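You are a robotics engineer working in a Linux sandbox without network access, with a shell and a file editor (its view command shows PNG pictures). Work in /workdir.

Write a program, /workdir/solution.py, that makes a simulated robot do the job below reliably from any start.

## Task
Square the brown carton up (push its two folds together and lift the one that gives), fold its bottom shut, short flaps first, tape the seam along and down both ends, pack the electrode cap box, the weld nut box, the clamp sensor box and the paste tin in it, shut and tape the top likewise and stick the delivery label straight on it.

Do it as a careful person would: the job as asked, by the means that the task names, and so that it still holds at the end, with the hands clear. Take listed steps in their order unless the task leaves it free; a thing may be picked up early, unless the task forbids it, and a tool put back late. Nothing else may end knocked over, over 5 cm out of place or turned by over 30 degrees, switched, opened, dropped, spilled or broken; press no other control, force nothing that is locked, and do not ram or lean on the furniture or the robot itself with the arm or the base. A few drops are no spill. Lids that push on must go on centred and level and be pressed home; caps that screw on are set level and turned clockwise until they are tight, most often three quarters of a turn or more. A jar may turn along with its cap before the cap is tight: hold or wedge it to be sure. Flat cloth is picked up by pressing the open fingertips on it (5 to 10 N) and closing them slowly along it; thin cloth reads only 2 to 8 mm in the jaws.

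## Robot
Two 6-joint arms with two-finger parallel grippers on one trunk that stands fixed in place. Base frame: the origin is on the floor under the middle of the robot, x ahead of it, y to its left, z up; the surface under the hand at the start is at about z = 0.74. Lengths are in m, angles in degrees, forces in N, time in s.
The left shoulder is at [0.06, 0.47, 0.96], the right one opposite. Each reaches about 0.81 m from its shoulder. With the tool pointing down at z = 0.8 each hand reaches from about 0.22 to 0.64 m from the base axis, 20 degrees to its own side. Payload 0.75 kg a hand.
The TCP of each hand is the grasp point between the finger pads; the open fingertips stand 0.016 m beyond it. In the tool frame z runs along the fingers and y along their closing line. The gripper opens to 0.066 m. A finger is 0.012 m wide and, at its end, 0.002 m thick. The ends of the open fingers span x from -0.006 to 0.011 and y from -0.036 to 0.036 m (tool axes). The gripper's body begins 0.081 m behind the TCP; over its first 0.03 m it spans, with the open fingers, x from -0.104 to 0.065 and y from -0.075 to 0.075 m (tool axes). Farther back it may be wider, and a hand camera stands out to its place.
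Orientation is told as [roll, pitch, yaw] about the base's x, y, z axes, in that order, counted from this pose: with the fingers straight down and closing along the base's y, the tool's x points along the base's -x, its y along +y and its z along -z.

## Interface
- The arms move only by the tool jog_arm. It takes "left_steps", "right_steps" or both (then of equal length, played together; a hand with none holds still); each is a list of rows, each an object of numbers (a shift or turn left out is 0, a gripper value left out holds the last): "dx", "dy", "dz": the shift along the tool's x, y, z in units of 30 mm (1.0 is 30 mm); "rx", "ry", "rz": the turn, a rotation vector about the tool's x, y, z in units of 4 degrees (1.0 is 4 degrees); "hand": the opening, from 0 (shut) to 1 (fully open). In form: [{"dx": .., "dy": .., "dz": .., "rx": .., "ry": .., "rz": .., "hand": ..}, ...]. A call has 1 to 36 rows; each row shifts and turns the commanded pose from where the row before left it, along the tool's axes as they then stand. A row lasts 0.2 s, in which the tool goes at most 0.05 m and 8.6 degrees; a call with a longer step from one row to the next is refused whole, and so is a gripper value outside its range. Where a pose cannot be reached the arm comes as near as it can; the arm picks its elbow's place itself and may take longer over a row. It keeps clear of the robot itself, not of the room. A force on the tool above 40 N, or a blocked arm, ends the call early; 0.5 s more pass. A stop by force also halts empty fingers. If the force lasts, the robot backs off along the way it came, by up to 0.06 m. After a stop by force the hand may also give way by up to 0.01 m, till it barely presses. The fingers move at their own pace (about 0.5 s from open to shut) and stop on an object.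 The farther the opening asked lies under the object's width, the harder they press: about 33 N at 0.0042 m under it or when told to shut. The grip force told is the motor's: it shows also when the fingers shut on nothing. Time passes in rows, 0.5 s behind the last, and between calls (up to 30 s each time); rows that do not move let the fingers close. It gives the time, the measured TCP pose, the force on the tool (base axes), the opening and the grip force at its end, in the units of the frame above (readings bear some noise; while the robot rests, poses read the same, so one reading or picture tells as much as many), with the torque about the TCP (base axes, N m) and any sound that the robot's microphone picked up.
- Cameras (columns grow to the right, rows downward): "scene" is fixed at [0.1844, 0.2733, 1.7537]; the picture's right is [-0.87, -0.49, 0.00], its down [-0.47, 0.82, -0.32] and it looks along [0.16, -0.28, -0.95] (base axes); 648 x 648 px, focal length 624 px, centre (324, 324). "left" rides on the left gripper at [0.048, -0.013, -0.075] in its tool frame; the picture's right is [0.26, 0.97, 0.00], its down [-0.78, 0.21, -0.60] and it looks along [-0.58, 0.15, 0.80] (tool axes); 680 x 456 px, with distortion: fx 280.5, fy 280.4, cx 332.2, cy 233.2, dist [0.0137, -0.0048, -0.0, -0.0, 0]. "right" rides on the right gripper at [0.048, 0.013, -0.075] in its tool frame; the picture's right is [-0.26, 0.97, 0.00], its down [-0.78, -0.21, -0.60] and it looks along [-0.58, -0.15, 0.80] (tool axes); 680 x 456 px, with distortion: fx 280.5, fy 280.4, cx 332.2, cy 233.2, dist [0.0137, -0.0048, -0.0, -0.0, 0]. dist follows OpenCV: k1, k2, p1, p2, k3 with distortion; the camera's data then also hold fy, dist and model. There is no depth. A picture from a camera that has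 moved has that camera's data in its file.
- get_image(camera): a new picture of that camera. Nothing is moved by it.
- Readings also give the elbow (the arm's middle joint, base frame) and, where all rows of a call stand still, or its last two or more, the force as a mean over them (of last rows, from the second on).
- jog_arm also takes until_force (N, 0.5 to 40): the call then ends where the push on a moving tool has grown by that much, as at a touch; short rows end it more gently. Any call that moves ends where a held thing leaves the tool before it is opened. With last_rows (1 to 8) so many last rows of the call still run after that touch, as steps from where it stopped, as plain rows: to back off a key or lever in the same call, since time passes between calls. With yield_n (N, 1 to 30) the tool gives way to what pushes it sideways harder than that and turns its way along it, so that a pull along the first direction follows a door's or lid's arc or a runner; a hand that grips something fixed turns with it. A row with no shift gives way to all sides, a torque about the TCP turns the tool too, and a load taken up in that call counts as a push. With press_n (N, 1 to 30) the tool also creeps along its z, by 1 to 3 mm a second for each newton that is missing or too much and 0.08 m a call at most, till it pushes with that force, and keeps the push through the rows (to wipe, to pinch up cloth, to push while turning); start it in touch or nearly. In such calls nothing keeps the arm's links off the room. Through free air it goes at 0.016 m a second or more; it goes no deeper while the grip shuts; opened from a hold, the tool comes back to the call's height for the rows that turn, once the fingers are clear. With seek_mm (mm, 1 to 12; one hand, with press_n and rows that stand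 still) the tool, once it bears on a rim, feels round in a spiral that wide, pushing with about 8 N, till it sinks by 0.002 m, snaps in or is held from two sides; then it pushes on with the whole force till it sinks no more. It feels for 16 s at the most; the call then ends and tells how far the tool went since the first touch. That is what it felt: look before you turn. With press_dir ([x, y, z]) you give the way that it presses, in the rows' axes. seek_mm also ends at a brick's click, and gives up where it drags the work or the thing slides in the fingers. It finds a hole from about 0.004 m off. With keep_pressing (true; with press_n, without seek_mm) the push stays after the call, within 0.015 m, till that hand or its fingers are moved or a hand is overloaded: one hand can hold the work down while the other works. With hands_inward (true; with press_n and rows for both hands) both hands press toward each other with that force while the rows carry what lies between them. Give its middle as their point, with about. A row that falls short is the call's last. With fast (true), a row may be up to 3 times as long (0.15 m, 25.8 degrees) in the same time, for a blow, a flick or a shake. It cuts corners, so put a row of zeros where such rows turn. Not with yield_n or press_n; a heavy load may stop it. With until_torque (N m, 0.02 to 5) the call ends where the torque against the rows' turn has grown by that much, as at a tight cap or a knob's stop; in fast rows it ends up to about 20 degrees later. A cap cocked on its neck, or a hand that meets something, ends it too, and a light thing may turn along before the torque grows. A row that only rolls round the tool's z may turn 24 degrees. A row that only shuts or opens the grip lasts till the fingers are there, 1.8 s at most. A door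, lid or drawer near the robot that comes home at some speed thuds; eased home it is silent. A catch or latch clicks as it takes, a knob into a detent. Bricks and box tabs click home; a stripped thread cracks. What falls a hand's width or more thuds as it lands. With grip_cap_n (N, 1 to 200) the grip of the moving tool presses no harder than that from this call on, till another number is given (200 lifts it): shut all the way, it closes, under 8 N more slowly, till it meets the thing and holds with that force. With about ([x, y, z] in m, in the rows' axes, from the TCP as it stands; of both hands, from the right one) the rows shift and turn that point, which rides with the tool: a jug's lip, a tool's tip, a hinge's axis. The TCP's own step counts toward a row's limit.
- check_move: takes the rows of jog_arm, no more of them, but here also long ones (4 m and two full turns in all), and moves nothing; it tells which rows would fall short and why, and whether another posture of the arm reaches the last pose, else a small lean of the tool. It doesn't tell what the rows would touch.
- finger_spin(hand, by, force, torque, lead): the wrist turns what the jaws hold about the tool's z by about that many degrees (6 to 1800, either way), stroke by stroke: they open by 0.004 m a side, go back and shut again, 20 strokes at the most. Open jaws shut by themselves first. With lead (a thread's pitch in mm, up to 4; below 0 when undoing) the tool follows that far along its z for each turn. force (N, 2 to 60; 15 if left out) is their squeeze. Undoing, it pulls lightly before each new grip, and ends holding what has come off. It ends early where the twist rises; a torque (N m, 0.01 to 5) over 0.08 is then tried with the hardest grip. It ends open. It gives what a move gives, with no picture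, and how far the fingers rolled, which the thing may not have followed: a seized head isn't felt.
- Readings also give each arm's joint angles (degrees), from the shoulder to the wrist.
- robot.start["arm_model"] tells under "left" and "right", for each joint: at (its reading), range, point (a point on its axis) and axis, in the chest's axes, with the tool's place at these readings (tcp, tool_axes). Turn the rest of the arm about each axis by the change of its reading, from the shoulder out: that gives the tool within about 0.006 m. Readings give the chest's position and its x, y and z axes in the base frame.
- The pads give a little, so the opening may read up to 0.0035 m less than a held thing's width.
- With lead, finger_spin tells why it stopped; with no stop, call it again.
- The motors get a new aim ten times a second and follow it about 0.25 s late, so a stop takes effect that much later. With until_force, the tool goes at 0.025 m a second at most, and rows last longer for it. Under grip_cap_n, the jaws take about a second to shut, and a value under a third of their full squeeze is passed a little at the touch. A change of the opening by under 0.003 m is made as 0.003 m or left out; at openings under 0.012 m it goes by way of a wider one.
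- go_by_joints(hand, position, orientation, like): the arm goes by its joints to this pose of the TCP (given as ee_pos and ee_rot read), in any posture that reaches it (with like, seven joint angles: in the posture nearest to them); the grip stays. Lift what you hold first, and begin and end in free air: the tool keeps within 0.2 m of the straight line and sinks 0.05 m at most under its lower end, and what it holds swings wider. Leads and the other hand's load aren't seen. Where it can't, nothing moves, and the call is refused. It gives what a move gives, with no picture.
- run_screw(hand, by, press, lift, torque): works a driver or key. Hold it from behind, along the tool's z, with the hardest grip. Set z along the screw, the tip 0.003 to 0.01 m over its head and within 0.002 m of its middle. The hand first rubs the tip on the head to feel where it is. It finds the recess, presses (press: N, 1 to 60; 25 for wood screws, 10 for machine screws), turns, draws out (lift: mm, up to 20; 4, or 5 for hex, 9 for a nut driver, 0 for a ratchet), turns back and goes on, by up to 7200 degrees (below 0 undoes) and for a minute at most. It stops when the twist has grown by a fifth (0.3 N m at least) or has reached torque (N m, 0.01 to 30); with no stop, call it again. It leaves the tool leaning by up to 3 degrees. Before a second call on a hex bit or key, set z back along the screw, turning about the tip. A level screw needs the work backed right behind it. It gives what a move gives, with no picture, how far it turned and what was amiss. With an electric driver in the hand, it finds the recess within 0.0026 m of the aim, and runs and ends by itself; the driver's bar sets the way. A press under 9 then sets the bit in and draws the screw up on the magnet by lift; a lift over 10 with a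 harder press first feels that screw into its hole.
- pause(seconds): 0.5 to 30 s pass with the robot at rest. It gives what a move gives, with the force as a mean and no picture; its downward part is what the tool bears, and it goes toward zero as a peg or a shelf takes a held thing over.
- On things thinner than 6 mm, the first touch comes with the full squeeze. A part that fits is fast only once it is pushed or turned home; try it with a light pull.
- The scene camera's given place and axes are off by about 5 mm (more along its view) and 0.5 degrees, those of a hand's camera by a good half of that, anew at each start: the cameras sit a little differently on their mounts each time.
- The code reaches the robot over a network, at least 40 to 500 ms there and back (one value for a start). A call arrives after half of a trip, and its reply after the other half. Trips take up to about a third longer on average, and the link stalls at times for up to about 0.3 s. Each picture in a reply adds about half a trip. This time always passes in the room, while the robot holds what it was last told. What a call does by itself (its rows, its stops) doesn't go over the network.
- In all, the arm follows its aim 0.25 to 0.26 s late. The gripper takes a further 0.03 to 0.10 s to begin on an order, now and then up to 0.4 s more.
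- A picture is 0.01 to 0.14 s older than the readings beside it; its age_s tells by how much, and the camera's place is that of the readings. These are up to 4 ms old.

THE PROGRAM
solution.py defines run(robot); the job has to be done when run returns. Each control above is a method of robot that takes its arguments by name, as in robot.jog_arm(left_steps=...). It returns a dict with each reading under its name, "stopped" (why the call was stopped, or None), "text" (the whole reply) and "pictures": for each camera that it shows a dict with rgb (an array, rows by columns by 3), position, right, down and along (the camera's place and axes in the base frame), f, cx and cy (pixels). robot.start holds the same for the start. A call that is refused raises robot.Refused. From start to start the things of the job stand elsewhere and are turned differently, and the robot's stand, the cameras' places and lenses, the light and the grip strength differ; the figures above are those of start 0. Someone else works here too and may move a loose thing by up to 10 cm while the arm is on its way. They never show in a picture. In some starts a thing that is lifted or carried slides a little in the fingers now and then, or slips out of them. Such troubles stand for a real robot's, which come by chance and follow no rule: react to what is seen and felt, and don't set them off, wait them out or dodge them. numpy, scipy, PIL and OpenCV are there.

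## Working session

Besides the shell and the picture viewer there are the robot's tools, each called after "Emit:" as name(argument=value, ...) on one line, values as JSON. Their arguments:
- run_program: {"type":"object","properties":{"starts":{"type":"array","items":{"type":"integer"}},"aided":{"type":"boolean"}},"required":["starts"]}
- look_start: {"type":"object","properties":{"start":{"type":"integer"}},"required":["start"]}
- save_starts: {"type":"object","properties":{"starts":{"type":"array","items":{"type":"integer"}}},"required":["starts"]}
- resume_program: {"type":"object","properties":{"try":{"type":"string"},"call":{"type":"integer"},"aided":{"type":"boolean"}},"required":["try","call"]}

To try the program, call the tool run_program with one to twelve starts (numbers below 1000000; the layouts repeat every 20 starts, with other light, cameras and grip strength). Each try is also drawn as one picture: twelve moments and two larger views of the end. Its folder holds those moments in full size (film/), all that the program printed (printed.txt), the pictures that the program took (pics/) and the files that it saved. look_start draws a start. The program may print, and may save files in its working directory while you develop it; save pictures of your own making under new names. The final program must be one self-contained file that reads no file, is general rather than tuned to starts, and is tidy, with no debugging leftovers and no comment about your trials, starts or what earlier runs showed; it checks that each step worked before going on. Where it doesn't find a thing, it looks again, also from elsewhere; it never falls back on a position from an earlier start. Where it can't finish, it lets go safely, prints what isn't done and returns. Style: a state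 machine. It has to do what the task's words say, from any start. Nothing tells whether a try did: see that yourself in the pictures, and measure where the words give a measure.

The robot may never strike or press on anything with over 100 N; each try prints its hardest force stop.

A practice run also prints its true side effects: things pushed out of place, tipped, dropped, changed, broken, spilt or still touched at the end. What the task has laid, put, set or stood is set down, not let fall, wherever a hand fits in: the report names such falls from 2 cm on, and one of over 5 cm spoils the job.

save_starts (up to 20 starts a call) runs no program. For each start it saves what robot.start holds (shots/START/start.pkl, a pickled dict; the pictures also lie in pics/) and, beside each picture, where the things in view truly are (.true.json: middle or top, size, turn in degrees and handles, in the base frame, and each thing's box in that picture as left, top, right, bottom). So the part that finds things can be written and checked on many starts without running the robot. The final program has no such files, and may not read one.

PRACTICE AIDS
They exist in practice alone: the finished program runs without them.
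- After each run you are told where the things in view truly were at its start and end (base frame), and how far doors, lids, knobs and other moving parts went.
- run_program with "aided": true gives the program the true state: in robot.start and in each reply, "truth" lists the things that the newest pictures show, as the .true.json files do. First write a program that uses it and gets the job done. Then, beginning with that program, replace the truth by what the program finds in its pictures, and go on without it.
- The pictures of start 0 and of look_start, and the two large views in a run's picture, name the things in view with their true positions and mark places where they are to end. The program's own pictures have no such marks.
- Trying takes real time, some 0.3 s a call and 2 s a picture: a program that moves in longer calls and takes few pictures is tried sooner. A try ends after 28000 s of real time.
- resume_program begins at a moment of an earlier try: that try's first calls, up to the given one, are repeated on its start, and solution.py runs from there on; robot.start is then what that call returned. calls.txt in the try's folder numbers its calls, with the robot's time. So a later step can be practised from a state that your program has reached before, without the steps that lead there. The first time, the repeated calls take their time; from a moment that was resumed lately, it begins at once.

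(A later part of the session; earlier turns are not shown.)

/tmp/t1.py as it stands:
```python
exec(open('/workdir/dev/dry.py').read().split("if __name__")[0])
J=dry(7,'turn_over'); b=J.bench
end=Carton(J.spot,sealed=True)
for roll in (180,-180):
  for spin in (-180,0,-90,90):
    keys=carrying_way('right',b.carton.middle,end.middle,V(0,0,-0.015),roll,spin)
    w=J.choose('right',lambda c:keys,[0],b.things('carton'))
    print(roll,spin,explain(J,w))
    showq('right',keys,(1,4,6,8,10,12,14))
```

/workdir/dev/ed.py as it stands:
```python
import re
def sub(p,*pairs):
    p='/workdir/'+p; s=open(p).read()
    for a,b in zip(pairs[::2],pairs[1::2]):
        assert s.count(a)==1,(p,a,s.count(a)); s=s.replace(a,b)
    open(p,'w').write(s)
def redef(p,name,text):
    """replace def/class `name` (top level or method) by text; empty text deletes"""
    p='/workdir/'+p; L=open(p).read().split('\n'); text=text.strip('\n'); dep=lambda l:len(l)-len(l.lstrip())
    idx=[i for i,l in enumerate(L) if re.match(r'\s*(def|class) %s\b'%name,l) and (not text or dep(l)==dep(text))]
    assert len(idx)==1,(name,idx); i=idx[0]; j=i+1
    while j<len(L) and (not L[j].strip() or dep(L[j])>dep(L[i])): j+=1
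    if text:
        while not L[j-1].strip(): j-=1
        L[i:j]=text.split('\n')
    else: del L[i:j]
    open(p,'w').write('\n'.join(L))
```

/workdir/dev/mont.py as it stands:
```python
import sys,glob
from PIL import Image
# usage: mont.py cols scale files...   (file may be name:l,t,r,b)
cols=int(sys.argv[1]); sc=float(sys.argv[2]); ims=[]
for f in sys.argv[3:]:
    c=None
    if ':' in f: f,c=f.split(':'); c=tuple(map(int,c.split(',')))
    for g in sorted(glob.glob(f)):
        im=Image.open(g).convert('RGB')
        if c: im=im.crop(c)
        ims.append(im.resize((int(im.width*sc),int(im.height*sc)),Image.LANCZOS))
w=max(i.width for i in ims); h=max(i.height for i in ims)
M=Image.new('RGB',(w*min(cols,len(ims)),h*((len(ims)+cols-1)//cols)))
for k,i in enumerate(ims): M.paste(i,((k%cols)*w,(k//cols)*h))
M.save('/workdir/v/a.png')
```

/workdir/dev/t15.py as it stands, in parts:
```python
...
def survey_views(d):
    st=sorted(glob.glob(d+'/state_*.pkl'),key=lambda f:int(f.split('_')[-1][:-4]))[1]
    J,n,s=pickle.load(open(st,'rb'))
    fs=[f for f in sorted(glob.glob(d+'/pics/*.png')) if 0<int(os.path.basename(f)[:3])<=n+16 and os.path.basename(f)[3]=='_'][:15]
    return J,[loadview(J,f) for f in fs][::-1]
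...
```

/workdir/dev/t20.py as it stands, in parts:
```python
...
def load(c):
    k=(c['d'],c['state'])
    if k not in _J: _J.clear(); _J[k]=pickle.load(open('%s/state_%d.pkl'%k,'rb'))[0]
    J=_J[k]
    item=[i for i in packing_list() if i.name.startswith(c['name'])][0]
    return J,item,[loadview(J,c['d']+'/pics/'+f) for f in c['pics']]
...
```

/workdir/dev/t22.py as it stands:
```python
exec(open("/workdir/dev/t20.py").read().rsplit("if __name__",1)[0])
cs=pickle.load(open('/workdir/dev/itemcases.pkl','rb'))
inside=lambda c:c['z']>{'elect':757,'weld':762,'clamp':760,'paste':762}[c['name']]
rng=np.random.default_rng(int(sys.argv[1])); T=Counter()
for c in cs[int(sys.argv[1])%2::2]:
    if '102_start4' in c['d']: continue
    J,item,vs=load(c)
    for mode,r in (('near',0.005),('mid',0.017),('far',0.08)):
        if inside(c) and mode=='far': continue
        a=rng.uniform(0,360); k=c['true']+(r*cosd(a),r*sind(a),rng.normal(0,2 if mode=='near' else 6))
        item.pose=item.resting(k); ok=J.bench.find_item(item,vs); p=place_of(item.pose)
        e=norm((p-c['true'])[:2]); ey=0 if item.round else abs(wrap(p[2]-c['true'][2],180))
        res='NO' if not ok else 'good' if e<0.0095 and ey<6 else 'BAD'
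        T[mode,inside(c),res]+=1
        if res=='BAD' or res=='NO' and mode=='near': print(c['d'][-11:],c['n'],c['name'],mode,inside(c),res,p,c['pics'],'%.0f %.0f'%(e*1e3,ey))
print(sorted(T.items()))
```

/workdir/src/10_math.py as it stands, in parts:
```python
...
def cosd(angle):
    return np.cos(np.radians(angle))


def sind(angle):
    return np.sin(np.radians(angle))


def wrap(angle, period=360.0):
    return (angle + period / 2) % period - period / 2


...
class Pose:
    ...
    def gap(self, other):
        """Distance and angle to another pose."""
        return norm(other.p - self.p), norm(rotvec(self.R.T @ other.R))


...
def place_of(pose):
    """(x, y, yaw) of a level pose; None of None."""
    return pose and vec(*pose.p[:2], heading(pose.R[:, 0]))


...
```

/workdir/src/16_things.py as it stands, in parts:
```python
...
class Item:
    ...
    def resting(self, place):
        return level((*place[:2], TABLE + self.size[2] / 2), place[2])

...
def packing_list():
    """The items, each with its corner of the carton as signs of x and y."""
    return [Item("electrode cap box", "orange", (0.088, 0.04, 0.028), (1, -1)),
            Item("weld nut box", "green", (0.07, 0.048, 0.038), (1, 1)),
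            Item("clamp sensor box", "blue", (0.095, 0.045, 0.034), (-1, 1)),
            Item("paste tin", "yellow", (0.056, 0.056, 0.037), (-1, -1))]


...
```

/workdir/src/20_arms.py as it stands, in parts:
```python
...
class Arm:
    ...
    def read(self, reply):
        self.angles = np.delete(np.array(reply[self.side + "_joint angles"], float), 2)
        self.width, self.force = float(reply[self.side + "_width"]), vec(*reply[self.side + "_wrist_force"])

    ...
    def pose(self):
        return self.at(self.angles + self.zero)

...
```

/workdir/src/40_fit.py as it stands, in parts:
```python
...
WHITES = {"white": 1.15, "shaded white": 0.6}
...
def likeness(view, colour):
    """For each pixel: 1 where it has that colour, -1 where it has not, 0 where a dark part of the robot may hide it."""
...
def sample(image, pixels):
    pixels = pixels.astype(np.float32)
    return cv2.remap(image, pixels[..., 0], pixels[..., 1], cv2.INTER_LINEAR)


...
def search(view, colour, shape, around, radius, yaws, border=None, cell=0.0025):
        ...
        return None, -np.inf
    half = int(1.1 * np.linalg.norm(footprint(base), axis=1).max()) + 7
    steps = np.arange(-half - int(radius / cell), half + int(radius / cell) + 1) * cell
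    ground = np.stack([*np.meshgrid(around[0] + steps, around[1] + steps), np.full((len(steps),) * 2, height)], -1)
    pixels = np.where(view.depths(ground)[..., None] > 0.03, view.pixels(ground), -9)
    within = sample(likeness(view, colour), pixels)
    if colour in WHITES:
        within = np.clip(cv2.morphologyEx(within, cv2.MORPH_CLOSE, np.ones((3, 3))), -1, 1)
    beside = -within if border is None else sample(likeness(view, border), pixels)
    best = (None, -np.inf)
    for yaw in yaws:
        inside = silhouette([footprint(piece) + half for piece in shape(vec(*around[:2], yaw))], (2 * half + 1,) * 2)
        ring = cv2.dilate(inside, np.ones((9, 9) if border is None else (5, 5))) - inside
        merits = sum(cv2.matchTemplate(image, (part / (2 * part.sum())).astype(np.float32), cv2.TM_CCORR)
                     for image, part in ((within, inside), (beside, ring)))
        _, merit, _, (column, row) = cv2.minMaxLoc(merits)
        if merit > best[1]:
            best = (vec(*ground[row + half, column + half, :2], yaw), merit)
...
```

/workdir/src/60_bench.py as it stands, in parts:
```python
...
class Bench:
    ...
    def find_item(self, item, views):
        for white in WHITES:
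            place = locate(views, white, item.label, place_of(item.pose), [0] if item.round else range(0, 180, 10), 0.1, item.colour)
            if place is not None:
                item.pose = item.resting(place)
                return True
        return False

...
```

View /workdir/v/a.png

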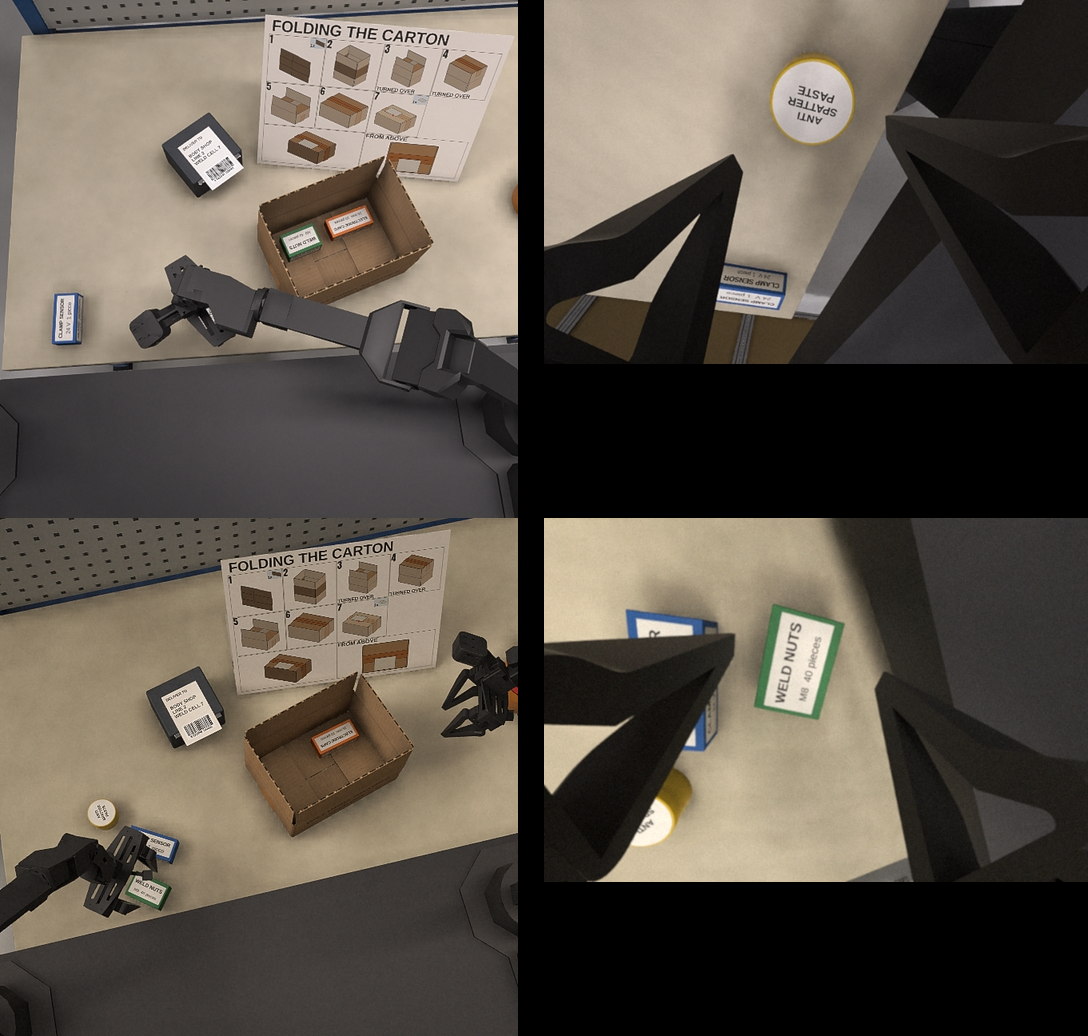

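```bash
cd /workdir; python - <<'E'
exec(open('/workdir/dev/ed.py').read())
sub('src/40_fit.py','''sample(likeness(view, border), pixels)
    best''','''2 * np.maximum(sample(likeness(view, border), pixels), 0) - 1
    best''')
E
sed -i "s/if res=='BAD' or res=='NO' and mode=='near'/if res!='good' and not (inside(c) and res=='BAD' and e<0.025)/" dev/t22.py
time (python dev/t22.py 0 > /tmp/a0 & python dev/t22.py 1 > /tmp/a1; wait); cat /tmp/a0 /tmp/a1; cat dev/t15.py; grep -n "#39[0-9]\|#40[0-9]" runs/113_start23/log.txt | cut -c1-330
```

```text
/102_start8 328 clamp near False BAD [   0.3955    0.1114 -149.7716] ['353_scene.png', '354_left.png'] 10 0
/102_start9 307 weld mid False BAD [ 0.2263  0.1872 51.5512] ['331_scene.png', '332_left.png'] 14 1
/102_start9 307 weld far False BAD [ 0.2263  0.1871 51.5511] ['331_scene.png', '332_left.png'] 14 1
112_start12 367 paste far False NO [  0.3284  -0.0025 179.1742] ['392_scene.png', '393_right.png'] 80 0
112_start13 58 weld mid False NO [ 0.2936  0.2545 46.7771] ['075_scene.png', '076_left.png'] 17 9
112_start13 58 weld far False NO [ 0.378   0.2071 36.5125] ['075_scene.png', '076_left.png'] 80 1
113_start21 379 clamp near False BAD [  0.2329   0.3224 179.0576] ['403_scene.png', '404_left.png'] 54 0
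113_start28 251 clamp near False BAD [   0.3947    0.1096 -150.0042] ['274_scene.png', '275_left.png'] 12 0
[(('far', False, 'BAD'), 1), (('far', False, 'NO'), 2), (('far', False, 'good'), 117), (('mid', False, 'BAD'), 1), (('mid', False, 'NO'), 1), (('mid', False, 'good'), 118), (('mid', True, 'BAD'), 4), (('mid', True, 'good'), 45), (('near', False, 'BAD'), 3), (('near', False, 'good'), 117), (('near', True, 'good'), 49)]
/102_start8 284 elect mid False NO [0.3136 0.0316 0.1806] ['308_scene.png', '309_left.png'] 17 3
/102_start8 284 elect far False NO [0.2321 0.0333 3.4622] ['308_scene.png', '309_left.png'] 80 0
113_start21 396 clamp mid False BAD [ 0.2471  0.0459 -0.6727] ['420_scene.png', '421_right.png'] 23 0
113_start25 433 elect near False NO [ 0.2726  0.2537 27.0599] ['460_scene.png', '461_right.png'] 5 0
113_start25 433 elect mid False NO [ 0.289   0.2609 22.6262] ['460_scene.png', '461_right.png'] 17 4
113_start25 433 elect far False NO [ 0.3041  0.1751 16.3388] ['460_scene.png', '461_right.png'] 80 11
113_start29 359 weld mid False BAD [   0.2239    0.1883 -127.9154] ['382_scene.png', '383_left.png'] 16 1
113_start29 359 weld far False BAD [ 0.2239  0.1883 52.0902] ['382_scene.png', '383_left.png'] 16 1
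113_start39 521 paste mid False NO [ 0.2643 -0.0213 33.1053] ['545_scene.png', '546_right.png'] 17 0
113_start39 521 paste far False NO [ 0.2224  0.0485 33.5504] ['545_scene.png', '546_right.png'] 80 0
[(('far', False, 'BAD'), 1), (('far', False, 'NO'), 3), (('far', False, 'good'), 117), (('mid', False, 'BAD'), 2), (('mid', False, 'NO'), 3), (('mid', False, 'good'), 116), (('mid', True, 'BAD'), 5), (('mid', True, 'good'), 42), (('near', False, 'NO'), 1), (('near', False, 'good'), 120), (('near', True, 'BAD'), 1), (('near', True, 'good'), 46)]
exec(open('/workdir/dev/t1.py').read().split("if __name__")[0])
import glob,os
def survey_views(d):
    st=sorted(glob.glob(d+'/state_*.pkl'),key=lambda f:int(f.split('_')[-1][:-4]))[1]
    J,n,s=pickle.load(open(st,'rb'))
    fs=[f for f in sorted(glob.glob(d+'/pics/*.png')) if 0<int(os.path.basename(f)[:3])<=n+16 and os.path.basename(f)[3]=='_'][:15]
    return J,[loadview(J,f) for f in fs][::-1]
def dirs():
    out={}
    for r in ('099','102','112'):
        for d in glob.glob('/workdir/runs/%s_start*'%r): out[int(d.split('start')[1])]=d
    return out
if __name__=='__main__':
  rows=[]
  for s,d in sorted(dirs().items()):
    J,vs=survey_views(d)
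    xs=np.arange(0.62,0.12,-0.005); ys=np.arange(0.7,-1.05,-0.005)
    g=np.stack([*np.meshgrid(xs,ys,indexing='ij'),np.full((len(xs),len(ys)),TABLE)],-1)
    n=0
    for v in vs:
        t=sample(tones(v),np.where(v.depths(g)[...,None]>0.05,v.pixels(g),-9))-v.table
        n=n+((np.linalg.norm(t[...,:2],axis=-1)<0.05)&(t[...,2]>-0.6))
    im=np.clip(n*60,0,255).astype(np.uint8); im=np.dstack([im]*3)
    cv2.putText(im,str(s),(2,20),0,0.7,(255,0,255),2)
    rows.append(im)
  while len(rows)%3: rows.append(rows[0]*0)
  k=len(rows)//3
  Image.fromarray(np.hstack([np.vstack(rows[i*k:i*k+k]) for i in range(3)])).save('/workdir/v/a.png')
140:   #395 t862 item NO clamp (337,-158,-74.0) | [324,-166,764] 106.0
141:   #398 t865 item NO clamp (337,-158,-74.0) | [324,-166,764] 106.0
142:   NOTE #400 t876 right hand out of reach, approached as far as the arm can: row 22 (row 22: the arm would meet the robot's body; short by 0.014 m and 5.0 degrees)
143:   FAILED #401 the right arm has not got where it was to go ['pack', 'look_for', 'look_round', 'watch', 'with_room', '<lambda>', 'aim', 'travel']
145:#401 t876 cpu44 pic139 == recover
146:#401 t876 cpu44 pic139 == pack
147:   #408 t881 carton ok (389,-197,17.8) sp91 [-1,2,2,-2] | (382,-200,17.4) z792 sp89.1 b[90,90,90,90]
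148:   #408 enter r -0.1 P[0,0,7][0,20,0]
149:   FAILED #408 the right hand cannot get at its work ['pack', 'move_item', 'take', 'approach_item', 'approach', 'enter', 'enter']
151:#408 t881 cpu45 pic142 == recover
152:#408 t881 cpu45 pic142 == pack
real	0m44.794s
user	1m25.738s
sys	0m2.082s
```

```bash
cd /workdir; sed -n 1,453p src/20_arms.py
```

```text
# ---------------------------------------------------------------- arms

UPPER_ARM, FOREARM, HAND = vec(0.06, 0, 0.3), 0.3, 0.2
JOINT_RANGE = np.array([[-165, 165], [-98, 67], [17, 173], [-168, 168], [-98, 112], [-168, 168]], float)
FRICTION = vec(0.11, 0.12, 0.36, 0.22, 0.22, 0.16)
FRICTION_PER_NM = vec(0, 0.08, 0, 0, 0, 0)
SAG_PER_NM = vec(0, 0.18, 0.06, 0.7, 0.3, 0.8)
GIVE_PER_NM = vec(0.85, 0.22, 0.25, 1.0, 0.8, 1.0)
FARTHEST_AIM = 0.048


def shoulder(side):
    return vec(0.06, -0.47 * SIDES[side], 0.96)


def chain(side, q):
    """Tool pose, and a point on each joint's axis with that axis."""
    s = SIDES[side]
    base = turn(s * q[0] * Z)
    upper = base @ turn(q[1] * Y)
    fore = base @ turn((q[1] + q[2]) * Y)
    elbow = shoulder(side) + upper @ UPPER_ARM
    wrist = elbow + FOREARM * fore[:, 2]
    rolled = fore @ turn(s * q[3] * Z)
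    R = rolled @ turn(q[4] * Y) @ turn(s * q[5] * Z)
    points = np.array([shoulder(side), shoulder(side), elbow, wrist, wrist, wrist])
    axes = np.array([s * Z, base[:, 1], base[:, 1], s * fore[:, 2], rolled[:, 1], s * R[:, 2]])
    return Pose(wrist + HAND * R[:, 2], R), points, axes


def forward(side, q):
    return chain(side, q)[0]


def postures(side, pose):
    """The joint angles that give a tool pose, whatever their ranges: with the wrist bent down, and bent up."""
    s = SIDES[side]
    w = pose.p - HAND * pose.R[:, 2] - shoulder(side)
    a, b = norm(UPPER_ARM), FOREARM
    cosine = (w @ w - a * a - b * b) / (2 * a * b)
    if abs(cosine) > 1:
        return []
    bend, crank = np.degrees(np.arccos(cosine)), heading(UPPER_ARM[[2, 0]])
    lean = heading((w[2], np.hypot(w[0], w[1]))) - heading((a + b * cosine, b * sind(bend))) - crank
    M = (turn(heading(w) * Z) @ turn((lean + bend + crank) * Y)).T @ pose.R
    pitch = np.degrees(np.arccos(np.clip(M[2, 2], -1, 1)))
    roll, spin = heading(M[:2, 2]), heading((-M[2, 0], M[2, 1]))
    return [vec(s * heading(w), lean, bend + crank, s * wrap(roll + flip), sign * pitch, s * wrap(spin + flip))
            for flip, sign in ((0, 1), (180, -1))]


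def inverse(side, pose, near=None):
    """Joint angles for a tool pose (nearest to `near`, else with the wrist bent down), or None."""
    q = min(postures(side, pose), key=lambda q: -q[4] if near is None else np.abs(q - near).sum(), default=None)
    return q if q is not None and np.all(q >= JOINT_RANGE[:, 0]) and np.all(q <= JOINT_RANGE[:, 1]) else None


class Load:
    """A thing in a hand: the tool's pose in its axes, its width there, and its solids, centre of mass and working point."""

    def __init__(self, thing, grip, width, solids, mass=0.0, centre=(0, 0, 0), point=None):
        self.thing, self.grip, self.width, self.mass = thing, grip, width, mass
        held = grip.inverse()
        self.solids, self.centre = [solid.moved(held) for solid in solids], held(centre)
        self.point = FINGERTIP if point is None else held(point)
        self.skin = np.vstack([np.zeros((0, 3))] + [solid.skin(0.02) for solid in self.solids])


NOTHING = Load(None, Pose(), 0, [])


def weight_torques(side, q, load):
    """The torque of the arm's and its load's weight about each joint."""
    tool, points, axes = chain(side, q)
    masses = [(2, 0.8, (points[1] + points[2]) / 2), (3, 0.9, (points[2] + points[3]) / 2),
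              (6, 0.75, tool(-0.015, 0, -0.105)), (6, load.mass, tool(load.centre))]
    torques = np.zeros(6)
    for joints, mass, centre in masses:
        arm = centre - points[:joints]
        torques[:joints] += 9.81 * mass * (axes[:joints, 1] * arm[:, 0] - axes[:joints, 0] * arm[:, 1])
    return torques


def push_torques(side, q, force, point):
    """The joint torques with which the tool's `point` pushes with `force`."""
    tool, points, axes = chain(side, q)
    return np.cross(axes, tool(point) - points) @ force


def comfort(q):
    """At least 1 where the joints are well inside their ranges and the arm is not stretched out."""
    return min((q - JOINT_RANGE[:, 0]).min(), (JOINT_RANGE[:, 1] - q).min(), q[2] - 42, abs(q[4]) - 2) / 12


def least_bend(a, b):
    """How near the wrist comes to being straight between two sets of joint angles."""
    start, end = (q[4] * vec(cosd(q[3]), sind(q[3])) for q in (a, b))
    part = np.clip(start @ (start - end) / max(norm(end - start) ** 2, 1e-9), 0, 1)
    return norm(start + part * (end - start)) * (a[4] * b[4] > 0)


class Key:
    """A moment on a hand's way: the tool's pose, its opening (None holds it) and the force that it pushes with.

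    `pace` is how far the tool may go in one row on its way there.
    """

    def __init__(self, pose, opening=None, push=(0, 0, 0), pace=0.015):
        self.pose, self.opening, self.push, self.pace = pose, opening, np.array(push, float), pace

    def rows_to(self, key, point):
        distance, angle = (self.pose @ Pose(point)).gap(key.pose @ Pose(point))
        shutting = 0 if None in (self.opening, key.opening) else abs(key.opening - self.opening)
        return int(np.ceil(max(distance / key.pace, angle / 5, norm(key.push - self.push) / 4, shutting / 0.008, 1) - 1e-6))

    def toward(self, key, part, point):
        pose = (self.pose @ Pose(point)).toward(key.pose @ Pose(point), part) @ Pose(-point)
        opening = key.opening if None in (self.opening, key.opening) else self.opening + part * (key.opening - self.opening)
        return Key(pose, opening, self.push + part * (key.push - self.push))


def filled_in(keys):
    """The keys, with more of them between those that lie far apart."""
    full = keys[:1]
    for a, b in zip(keys, keys[1:]):
        distance, angle = a.pose.gap(b.pose)
        count = int(max(distance / 0.035, angle / 16)) + 1
        full += [a.toward(b, i / count, FINGERTIP) for i in range(1, count + 1)]
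    return full


class Arm:
    """One arm. Its poses are true ones: the joints' zero errors, sag and friction are allowed for."""

    def __init__(self, side):
        self.side = side
        self.zero, self.shift = np.zeros(6), np.zeros(3)
        self.load = NOTHING

    def recalibrate(self, zero, shift):
        self.q = self.q + zero - self.zero
        self.zero, self.shift = zero, shift

    def read(self, reply):
        self.angles = np.delete(np.array(reply[self.side + "_joint angles"], float), 2)
        self.width, self.force = float(reply[self.side + "_width"]), vec(*reply[self.side + "_wrist_force"])

    def at(self, q):
        return forward(self.side, q) + self.shift

    def reach(self, pose, near=None):
        return inverse(self.side, pose + -self.shift, near)

    @property
    def pose(self):
        return self.at(self.angles + self.zero)

    @property
    def goal(self):
        return self.at(self.q)

    @property
    def key(self):
        return Key(self.goal, self.opening, self.push, 0.004)

    def idle(self):
        return self.load is NOTHING and not self.push.any()

    def has_lost_load(self):
        return self.width < self.load.width - 0.008

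    def take_measured(self):
        """The robot has set its command so that the arm stays where it is; that command is only roughly known."""
        self.lead, self.push, self.opening, self.adrift = np.zeros(6), np.zeros(3), None, True
        self.q = self.angles + self.zero
        self.sent = forward(self.side, self.angles - 0.65 * SAG_PER_NM * weight_torques(self.side, self.q, NOTHING))

    def command_for(self, q):
        """Step the goal to q; gives the joint angles to ask for so that the arm gets there."""
        self.lead = np.clip(self.lead + (q - self.q) / 0.2, -1, 1)
        self.q = q
        torques = weight_torques(self.side, q, self.load)
        friction = FRICTION + FRICTION_PER_NM * np.abs(torques)
        give = GIVE_PER_NM * push_torques(self.side, q, self.push, self.load.point)
        if give.any():
            give *= min(1, FARTHEST_AIM / max(norm(forward(self.side, q + give).p - forward(self.side, q).p), 1e-6))
        return q - self.zero - SAG_PER_NM * torques + self.lead * friction + give

    def row_to(self, pose, opening):
        """The row of jog_arm that takes the command on to this pose."""
        step, self.sent = self.sent.inverse() @ pose, pose
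        row = dict(zip(("dx", "dy", "dz", "rx", "ry", "rz"), np.r_[step.p / 0.03, rotvec(step.R) / 4].tolist()))
        if opening is not None:
            self.opening, row["hand"] = opening, float(np.clip(opening / FULL_OPENING, 0, 1))
        return row

    def frames(self, q):
        tool, points, axes = chain(self.side, q)
        return tool + self.shift, Pose(points[3] + self.shift, axes_zy(points[3] - points[2], axes[4]))

    def solids(self, q=None, width=None):
        tool, forearm = self.frames(self.q if q is None else q)
        parts = hand_solids(self.width if width is None else width) + self.load.solids
        return [part.moved(tool) for part in parts] + [FOREARM_PART.moved(forearm)]

    def clearance(self, q, crowd, width):
        """How far the arm is from the crowd; without a width, the fingers and what they hold do not count."""
        tool, forearm = self.frames(q)
        hand = WRIST_SKIN if width is None else np.vstack([hand_skin(width), self.load.skin])
        return min(crowd.distance(tool(hand)), crowd.distance(forearm(FOREARM_SKIN)))

    def line(self, start, keys):
        """Joint angles for a row of keys, or None where the arm cannot follow them."""
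        path = [start]
        for key in keys:
            path.append(self.reach(key.pose, path[-1]))
            if path[-1] is None or np.abs(path[-1] - path[-2]).max() > 100:
                return None
        return path[1:]

    def rehearse(self, keys, clear, touched, bend, bar):
        """How well the arm would get through the keys (1 at best, below 0 if not at all), and its joint path.

        It is to keep off the crowd `clear`; only its fingers may touch the crowd `touched`.
        Ways that do no better than `bar` are not followed up.
        """
        best = (-np.inf, None)
        if not all(postures(self.side, key.pose + -self.shift) for key in keys):
            return best
        keys = filled_in(keys)
        for first in postures(self.side, keys[0].pose + -self.shift):
            path = self.line(first, keys)
            if path:
                straightest = min(map(least_bend, [first] + path, path))
                merit, width = min(1, (straightest - 2) / 12, *map(comfort, path)) - 0.1 * (first[4] * bend < 0), self.width
                for q, key in zip(path, keys):
                    width = width if key.opening is None else key.opening
                    if merit > max(bar, best[0]):
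                        merit = min(merit, self.clearance(q, clear, width) / 0.02, self.clearance(q, touched, None) / 0.015)
                best = max(best, (merit, path), key=lambda found: found[0])
        return best


def other(side):
    return "left" if side == "right" else "right"


def joint_steps(side, start, end, step, swing):
    """Even steps of the joints, in each of which the tool goes and turns no more than so much."""
    samples = [forward(side, q) for q in np.linspace(start, end, 7)]
    count = max(6 * max(d / step, a / swing) for d, a in (a.gap(b) for a, b in zip(samples, samples[1:])))
    count = max(count, np.abs(end - start).max() / (1.6 * swing), 1)
    return list(np.linspace(start, end, int(np.ceil(count)) + 1)[1:])


def flips(a, b):
    return a[4] * b[4] < 0


def bent(q, like):
    """The joint angles with the wrist clearly bent, to the same side as in `like`."""
    return np.r_[q[:4], np.sign(like[4]) * max(abs(q[4]), 9), q[5]]


def through(stops):
    """The route through these joint angles, on which the wrist passes its straight position with the other joints at rest."""
    route = stops[:1]
    for a, b in zip(stops, stops[1:]):
        route += [bent(a + (b - a) * a[4] / (a[4] - b[4]), q) for q in (a, b) if flips(a, b)] + [b]
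    return route


def find_route(arm, end, crowd, width, margin, barred):
    """Joint angles, from where the arm is to `end`, between which it moves clear of the crowd.

    The wrist flips only with much room round it, and not near the `barred` places.
    """
    side, start = arm.side, arm.q
    ends = [(forward(side, q)(FINGERTIP), arm.clearance(q, crowd, width)) for q in (start, end)]

    def free(a, b):
        steps = joint_steps(side, a, b, 0.015, 5.0)
        if flips(a, b):
            return all(arm.clearance(q, crowd, width) > 0.055 and all(norm(arm.at(q).p - place) > 0.06 for place in barred) for q in (a, b))
        for q in steps[::-4] + steps:
            tip = forward(side, q)(FINGERTIP)
            needed = min(margin, *(gap - 0.003 + 0.1 * norm(tip - at) for at, gap in ends))
            if arm.clearance(q, crowd, width) < needed:
                return False
        return True

    chance = np.random.default_rng(0)

    def aside(q):
        for _ in range(20):
            pose = forward(side, q)
            shift = chance.uniform(0, 0.12) * Z - chance.uniform(0, 0.08) * pose.R[:, 2] + chance.normal(0, 0.03, 3)
            found = inverse(side, pose + shift, q)
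            if found is not None:
                return bent(found, found)
        return bent(q, q) - chance.uniform(3, 15) * np.eye(6)[1]

    def cost(route):
        return sum(norm((b - a) * (1, 1, 1, 0.4, 0.4, 0.25)) + 30 * flips(a, b) for a, b in zip(route, route[1:]))

    for stops in range(4):
        routes = [through([start] + [aside(start + (end - start) * part) for part in parts] + [end])
                  for parts in np.sort(np.clip(chance.uniform(-0.4, 1.4, (max(40 * stops, 1), stops)), 0, 1))]
        for route in sorted(routes, key=cost):
            if all(free(a, b) for a, b in sorted(zip(route, route[1:]), key=lambda leg: not flips(*leg))):
                return route
    raise NoWay(f"the {side} arm finds no free way")


class Arms:
    """Both arms, moved together through jog_arm."""

    def __init__(self, robot):
        self.robot = robot
        self.left, self.right = Arm("left"), Arm("right")
        self.sounds = Counter()
        self.note(robot.start)
        self.left.take_measured()
        self.right.take_measured()

    def __getitem__(self, side):
        return getattr(self, side)

    def note(self, reply):
        self.left.read(reply)
        self.right.read(reply)
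        self.sounds.update(re.findall(r"\w+", " ".join(re.findall(r"heard:(.*)", reply.get("text", "")))))

    def anchor(self, side, q):
        """Send a free arm by its joints to a goal near by, so that later steps count from a known place; tells whether it went."""
        arm = self[side]
        aimed = copy.copy(arm)
        command = aimed.command_for(q)
        pose = forward(side, command)
        try:
            reply = self.robot.go_by_joints(hand=side, position=pose.p.tolist(), orientation=to_euler(pose.R).tolist(),
                                            like=np.insert(command, 2, 0).tolist())
        except self.robot.Refused:
            return False
        arm.q, arm.lead, arm.sent, arm.adrift = q, aimed.lead, pose, False
        self.check(reply)
        return True

    def jog(self, **arguments):
        try:
            reply = self.robot.jog_arm(**arguments)
        except self.robot.Refused as refusal:
            reply = dict(self.robot.pause(seconds=0.5), stopped=f"refused: {refusal}")
        self.check(reply)

    def check(self, reply):
        """See that a move has run to its end with nothing lost."""
        self.note(reply)
        if reply["stopped"]:
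            self.left.take_measured()
            self.right.take_measured()
            raise Stopped(reply["stopped"])
        for side in SIDES:
            self[side].adrift |= f"{side} hand out of reach" in reply["text"]
            if self[side].has_lost_load():
                raise Failed(f"the {self[side].load.thing} has slipped out of the {side} hand")

    def play(self, paths):
        """Run equally long paths of joint angles, each with an opening and a push."""
        standing = {side: (self[side].q, self[side].opening, self[side].push) for side in SIDES}
        rows, owners = {side: [] for side in paths}, []
        for index, moments in enumerate(zip(*paths.values())):
            targets, count = {}, 1
            for side, (q, _, push) in zip(paths, moments):
                arm = self[side]
                arm.push, swing = push, np.abs(q - arm.q).max()
                targets[side] = forward(side, arm.command_for(q))
                distance, angle = arm.sent.gap(targets[side])
                count = max(count, distance / 0.048, angle / 8.3, swing / 12.5)
            for left in range(int(np.ceil(count)), 0, -1):
                owners.append(index)
                for side, (_, opening, _) in zip(paths, moments):
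                    rows[side].append(self[side].row_to(self[side].sent.toward(targets[side], 1 / left), opening))
        for first in range(0, len(owners), 36):
            try:
                self.jog(**{side + "_steps": rows[side][first:first + 36] for side in paths})
            except Stopped as stop:
                brushed = re.search(r"row (\d+) \((left|right) hand\): the held thing left", str(stop))
                if not brushed or self[brushed[2]].load is not NOTHING:
                    raise
                index = owners[min(first + int(brushed[1]), len(owners)) - 1]
                return self.play({side: paths.get(side, [standing[side]] * (owners[-1] + 1))[index:] for side in SIDES})

    def follow(self, **tracks):
        """Move one hand or both, in step, straight from key to key."""
        between = {side: [] for side in tracks}
        at = {side: self[side].key for side in tracks}
        for keys in zip(*tracks.values()):
            count = max(at[side].rows_to(key, self[side].load.point) for side, key in zip(tracks, keys))
            for side, key in zip(tracks, keys):
                between[side] += [at[side].toward(key, i / count, self[side].load.point) for i in range(1, count + 1)]
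                at[side] = key
        paths = {side: self[side].line(self[side].q, keys) for side, keys in between.items()}
        if None in paths.values():
            raise Failed("an arm cannot follow its path")
        self.play({side: [(q, key.opening, key.push) for q, key in zip(paths[side], between[side])] for side in tracks})

    def travel(self, side, end, things, opening=None, margin=0.025, barred=()):
        """A free move to joint angles, round the things and the other arm."""
        arm = self[side]
        crowd = Crowd(things + FURNITURE + self[other(side)].solids())
        if arm.clearance(end, crowd, arm.width if opening is None else opening) < 0 or len(barred) > 4:
            raise NoWay(f"there is no room where the {side} hand is to go")
        narrow = arm.width if opening is None else min(arm.width, opening)
        narrowing = opening if narrow == opening else None
        stops = find_route(arm, end, crowd, narrow, margin, barred)
        path = [arm.q] * (1 + int((arm.width - narrow) / 0.04))
        for a, b in zip(stops, stops[1:]):
            if flips(a, b):
                # Rows cannot tell the arm how to pass through a straight wrist; it does that by its joints.
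                self.play({side: [(q, narrowing, 0 * Z) for q in path]})
                if not self.anchor(side, b):
                    return self.travel(side, end, things, opening, margin, (*barred, arm.goal.p))
                path = []
            elif arm.load is NOTHING:
                path += joint_steps(side, a, b, 0.04, 7.5)
            else:
                path += [a + (b - a) * sind(angle) ** 2 for angle in np.linspace(0, 90, 3 + len(joint_steps(side, a, b, 0.02, 4)))]
        self.play({side: [(q, narrowing, 0 * Z) for q in path] + [(end, opening, 0 * Z)] * 2 * (narrowing != opening)})
        astray = norm(arm.pose.p - arm.goal.p) > 0.009 or np.abs(arm.angles + arm.zero - end).max() > 10
        if (arm.adrift or astray) and not self.anchor(side, end) and astray:
            self.left.take_measured()
            self.right.take_measured()
            raise Failed(f"the {side} arm has not got where it was to go")

    def sink(self, side, depth, step):
        """Lower a hand step by step, by `depth` at the most; tells whether it is held up."""
        arm = self[side]
        start, free, lag = arm.goal, arm.force[2], max((arm.pose.p - arm.goal.p)[2], 0)
        for down in np.arange(step, depth + step / 2, step):
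            self.follow(**{side: [Key(start + -down * Z)]})
            if (arm.pose.p - arm.goal.p)[2] > lag + 0.002 or arm.force[2] > free + 10:
                return True
        return False

    def grip(self, side, opening, force=200):
        self[side].opening = opening
        self.jog(grip_cap_n=force, **{side + "_steps": [{"hand": float(np.clip(opening / FULL_OPENING, 0, 1))}]})

    def wait(self, seconds):
        self.note(self.robot.pause(seconds=seconds))
```

```bash
cd /workdir; r=runs; python dev/mont.py 2 0.8 $r/113_start21/pics/403_scene.png $r/113_start21/pics/404_left.png $r/113_start21/pics/420_scene.png $r/113_start21/pics/421_right.png; grep -n "#379\|#396" runs/113_start21/log.txt | cut -c1-150
```

```text
138:   #379 t837 item ok clamp (281,322,-0.5) | [287,320,757] -1.0
141:   #396 t873 item ok clamp (264,46,-0.7) | [270,45,757] -1.0
```

View /workdir/v/a.png

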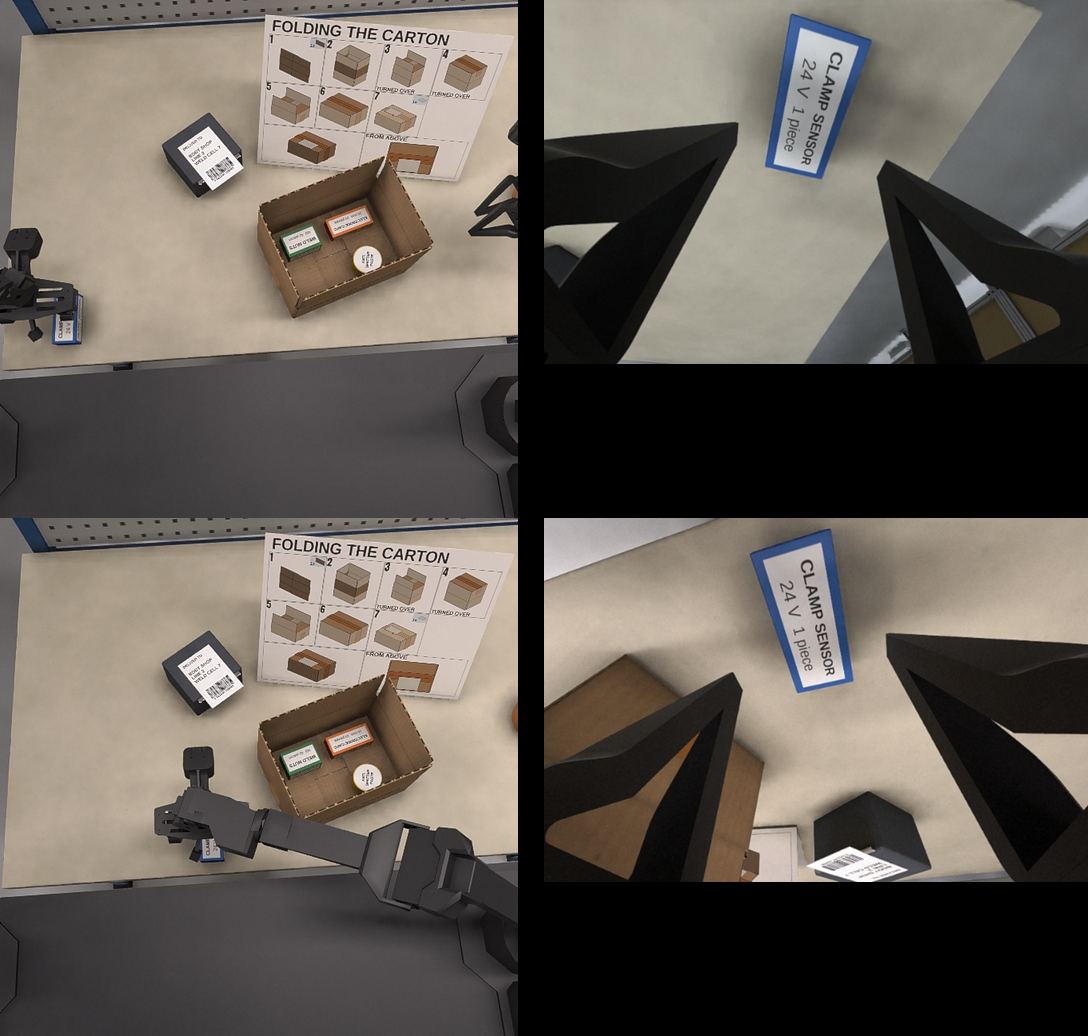

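```bash
cd /workdir; python - <<'E'
exec(open('/workdir/dev/ed.py').read())
sub('src/60_bench.py','''        for white in WHITES:
''','''        """An item is known by its white label and the colour round it; only the tin's thin rim calls for a label brighter than the table."""
        for white in ("white", "shaded white") if item.round else ("shaded white", "white"):
''')
E
(python dev/t22.py 0 > /tmp/a0 & python dev/t22.py 1 > /tmp/a1; wait); cat /tmp/a0 /tmp/a1 | cut -c1-330
cat > dev/t23.py <<'E'
exec(open('/workdir/dev/t15.py').read().rsplit("if __name__",1)[0])
import re
ds=[d for d in sorted(glob.glob('/workdir/runs/11[23]_start*')+glob.glob('/workdir/runs/102_start*')+glob.glob('/workdir/runs/099_start*')) if os.path.exists(d+'/state_0.pkl')]
for d in ds[int(sys.argv[1])::2]:
    J,vs=survey_views(d); out=[]; t=time.time()
    for it,old in zip(packing_list(),J.bench.items):
        ok=J.bench.find_item(it,vs)
        out.append('NO' if not ok else '%.0f/%.0f'%(1e3*it.pose.gap(old.pose)[0],0 if it.round else wrap(place_of(it.pose)[2]-place_of(old.pose)[2],180)))
    print(d[-11:],*out,'%.1fs'%(time.time()-t),end=' | ')
E
(python dev/t23.py 0 > /tmp/a0 & python dev/t23.py 1 > /tmp/a1; wait); cat /tmp/a0 /tmp/a1
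```

```text
/102_start9 307 weld mid False BAD [ 0.2263  0.1871 51.5343] ['331_scene.png', '332_left.png'] 14 1
/102_start9 307 weld far False BAD [ 0.2263  0.1871 51.5343] ['331_scene.png', '332_left.png'] 14 1
112_start12 367 paste far False NO [  0.3284  -0.0025 179.1742] ['392_scene.png', '393_right.png'] 80 0
112_start13 58 weld mid False NO [ 0.2936  0.2545 46.7771] ['075_scene.png', '076_left.png'] 17 9
112_start13 58 weld far False NO [ 0.378   0.2071 36.5125] ['075_scene.png', '076_left.png'] 80 1
113_start21 379 clamp near False BAD [  0.2329   0.3224 179.0576] ['403_scene.png', '404_left.png'] 54 0
[(('far', False, 'BAD'), 1), (('far', False, 'NO'), 2), (('far', False, 'good'), 117), (('mid', False, 'BAD'), 1), (('mid', False, 'NO'), 1), (('mid', False, 'good'), 118), (('mid', True, 'good'), 49), (('near', False, 'BAD'), 1), (('near', False, 'good'), 119), (('near', True, 'good'), 49)]
/102_start8 284 elect mid False NO [0.3136 0.0316 0.1806] ['308_scene.png', '309_left.png'] 17 3
/102_start8 284 elect far False NO [0.2321 0.0333 3.4622] ['308_scene.png', '309_left.png'] 80 0
113_start25 433 elect near False NO [ 0.2726  0.2537 27.0599] ['460_scene.png', '461_right.png'] 5 0
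113_start25 433 elect mid False NO [ 0.289   0.2609 22.6262] ['460_scene.png', '461_right.png'] 17 4
113_start25 433 elect far False NO [ 0.3041  0.1751 16.3388] ['460_scene.png', '461_right.png'] 80 11
113_start29 359 weld mid False BAD [   0.2238    0.1882 -127.8932] ['382_scene.png', '383_left.png'] 16 1
113_start29 359 weld far False BAD [ 0.2238  0.1881 52.1297] ['382_scene.png', '383_left.png'] 16 1
113_start33 66 elect near False BAD [0.2917 0.0467 8.4946] ['083_scene.png', '084_left.png'] 16 0
113_start39 521 paste mid False NO [ 0.2643 -0.0213 33.1053] ['545_scene.png', '546_right.png'] 17 0
113_start39 521 paste far False NO [ 0.2224  0.0485 33.5504] ['545_scene.png', '546_right.png'] 80 0
[(('far', False, 'BAD'), 1), (('far', False, 'NO'), 3), (('far', False, 'good'), 117), (('mid', False, 'BAD'), 1), (('mid', False, 'NO'), 3), (('mid', False, 'good'), 117), (('mid', True, 'BAD'), 1), (('mid', True, 'good'), 46), (('near', False, 'BAD'), 1), (('near', False, 'NO'), 1), (('near', False, 'good'), 119), (('near', Tr
/099_start0 0/-0 1/0 0/0 0/0 0.8s | 099_start14 2/-0 0/-0 1/0 0/0 0.8s | /099_start3 0/0 0/-0 0/-0 0/0 0.8s | /099_start5 1/0 0/0 0/-0 0/0 0.7s | /099_start7 1/-0 0/0 0/0 0/0 0.8s | /102_start0 0/-0 1/-0 0/0 0/0 0.7s | 102_start11 1/-0 0/0 0/0 0/0 0.7s | 102_start13 0/0 1/-0 1/0 0/0 0.8s | 102_start15 0/0 0/-0 1/-0 0/0 0.8s | /102_start4 1/0 1/0 0/0 0/0 0.8s | /102_start8 0/-0 0/0 0/0 0/0 0.8s | /112_start0 0/-0 1/-0 0/-0 0/0 0.8s | 112_start12 1/-0 1/0 0/1 0/0 0.8s | 112_start14 2/-0 0/-0 1/0 0/0 0.8s | 112_start17 1/-0 1/-0 1/-0 0/0 0.7s | 112_start19 2/1 0/-0 0/-0 0/0 0.7s | /112_start6 0/0 1/-0 1/-0 1/0 0.7s | 113_start20 0/-0 0/0 0/-0 0/0 0.8s | 113_start23 0/0 0/-0 1/0 0/0 0.7s | 113_start28 0/0 0/-0 0/0 1/0 0.7s | 113_start31 1/-0 1/-0 0/-0 0/0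 0.7s | 113_start36 0/-0 0/-0 0/-0 1/0 0.7s | 113_start38 1/-0 0/0 0/0 1/0 0.7s | /099_start1 1/0 0/-0 0/0 0/0 0.8s | /099_start2 0/-0 0/0 0/-0 0/0 1.0s | /099_start4 0/0 1/0 0/-0 0/0 0.8s | /099_start6 0/0 1/-0 1/-0 0/0 0.7s | /099_start8 0/-0 0/0 1/0 1/0 0.7s | 102_start10 1/0 0/-0 0/-0 0/0 0.8s | 102_start12 0/-0 1/-0 0/-0 0/0 0.7s | 102_start14 2/-0 0/-0 0/0 0/0 0.7s | /102_start2 1/-0 1/0 0/-0 0/0 0.9s | /102_start6 0/0 0/-0 1/-0 0/0 0.7s | /102_start9 0/1 0/-0 0/0 0/0 0.7s | 112_start11 1/-1 1/0 0/0 0/0 0.7s | 112_start13 1/0 2/0 0/0 0/0 0.8s | 112_start16 1/-0 0/0 1/-0 0/0 0.8s | 112_start18 1/-0 0/0 0/-0 0/0 0.8s | /112_start2 0/-0 0/0 0/0 0/0 1.0s | /112_start9 1/-0 1/-0 0/0 0/0 0.7s | 113_start21 1/0 0/0 0/-0 0/0 0.8s | 113_start25 0/0 0/0 0/-0 0/0 0.7s | 113_start29 2/-0 0/0 0/0 0/0 0.8s | 113_start33 0/0 0/0 0/0 0/0 0.7s | 113_start37 0/0 1/-0 0/-0 0/0 0.7s | 113_start39 0/0 0/-0 0/0 0/0 0.8s | 
```

```bash
cd /workdir; cat > dev/t24.py <<'E'
exec(open("/workdir/dev/t20.py").read().rsplit("if __name__",1)[0])
cs=pickle.load(open('/workdir/dev/itemcases.pkl','rb'))
f0=fit
def fit(views,colour,shape,guess,*a):
    r=f0(views,colour,shape,guess,*a); print('  fit',colour,guess,r); return r
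for c in cs:
    if (c['d'][-11:],c['n']) in (('113_start21',379),('113_start33',66)):
        J,item,vs=load(c); print(c['true'],c['est'])
        for a in range(0,360,90):
            item.pose=item.resting(c['true']+(0.005*cosd(a),0.005*sind(a),0)); print(a,J.bench.find_item(item,vs),place_of(item.pose))
E
python dev/t24.py
```

```text
[ 0.287  0.32  -1.   ] [ 0.281  0.322 -0.5  ]
  fit shaded white [ 0.292  0.32  -1.   ] (array([ 0.2952,  0.3217, -0.5832]), array([0.3   , 0.6509]))
  fit shaded white [0.2295 0.32   0.    ] (array([ 0.233 ,  0.3222, -0.4648]), array([0.6154, 0.6163]))
  fit shaded white [0.282  0.3225 0.    ] (array([ 0.2809,  0.3218, -0.4512]), array([0.525, 1.   ]))
0 True [ 0.233   0.3222 -0.4648]
  fit shaded white [ 0.287  0.325 -1.   ] (array([ 0.2809,  0.3218, -0.452 ]), array([0.5, 1. ]))
90 True [ 0.2809  0.3218 -0.452 ]
  fit shaded white [ 0.282  0.32  -1.   ] (array([ 0.2809,  0.3218, -0.4562]), array([0.525, 1.   ]))
180 True [ 0.2809  0.3218 -0.4562]
  fit shaded white [ 0.287  0.315 -1.   ] (array([ 0.287,  0.315, -1.   ]), array([0.    , 0.1609]))
  fit shaded white [0.2295 0.32   0.    ] (array([ 0.233 ,  0.3222, -0.4648]), array([0.6154, 0.6163]))
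  fit shaded white [0.282  0.3225 0.    ] (array([ 0.2809,  0.3218, -0.4512]), array([0.525, 1.   ]))
270 True [ 0.233   0.3222 -0.4648]
[0.307 0.05  8.   ] [0.31  0.049 8.5  ]
  fit shaded white [0.312 0.05  8.   ] (array([0.3094, 0.0493, 8.4989]), array([0.6667, 1.    ]))
0 True [0.3094 0.0493 8.4989]
  fit shaded white [0.307 0.055 8.   ] (array([0.3094, 0.0493, 8.4992]), array([0.6667, 1.    ]))
90 True [0.3094 0.0493 8.4992]
  fit shaded white [0.302 0.05  8.   ] (array([0.3094, 0.0493, 8.501 ]), array([0.6667, 1.    ]))
180 True [0.3094 0.0493 8.501 ]
  fit shaded white [0.307 0.045 8.   ] (array([0.3094, 0.0493, 8.4986]), array([0.6667, 1.    ]))
270 True [0.3094 0.0493 8.4986]
```

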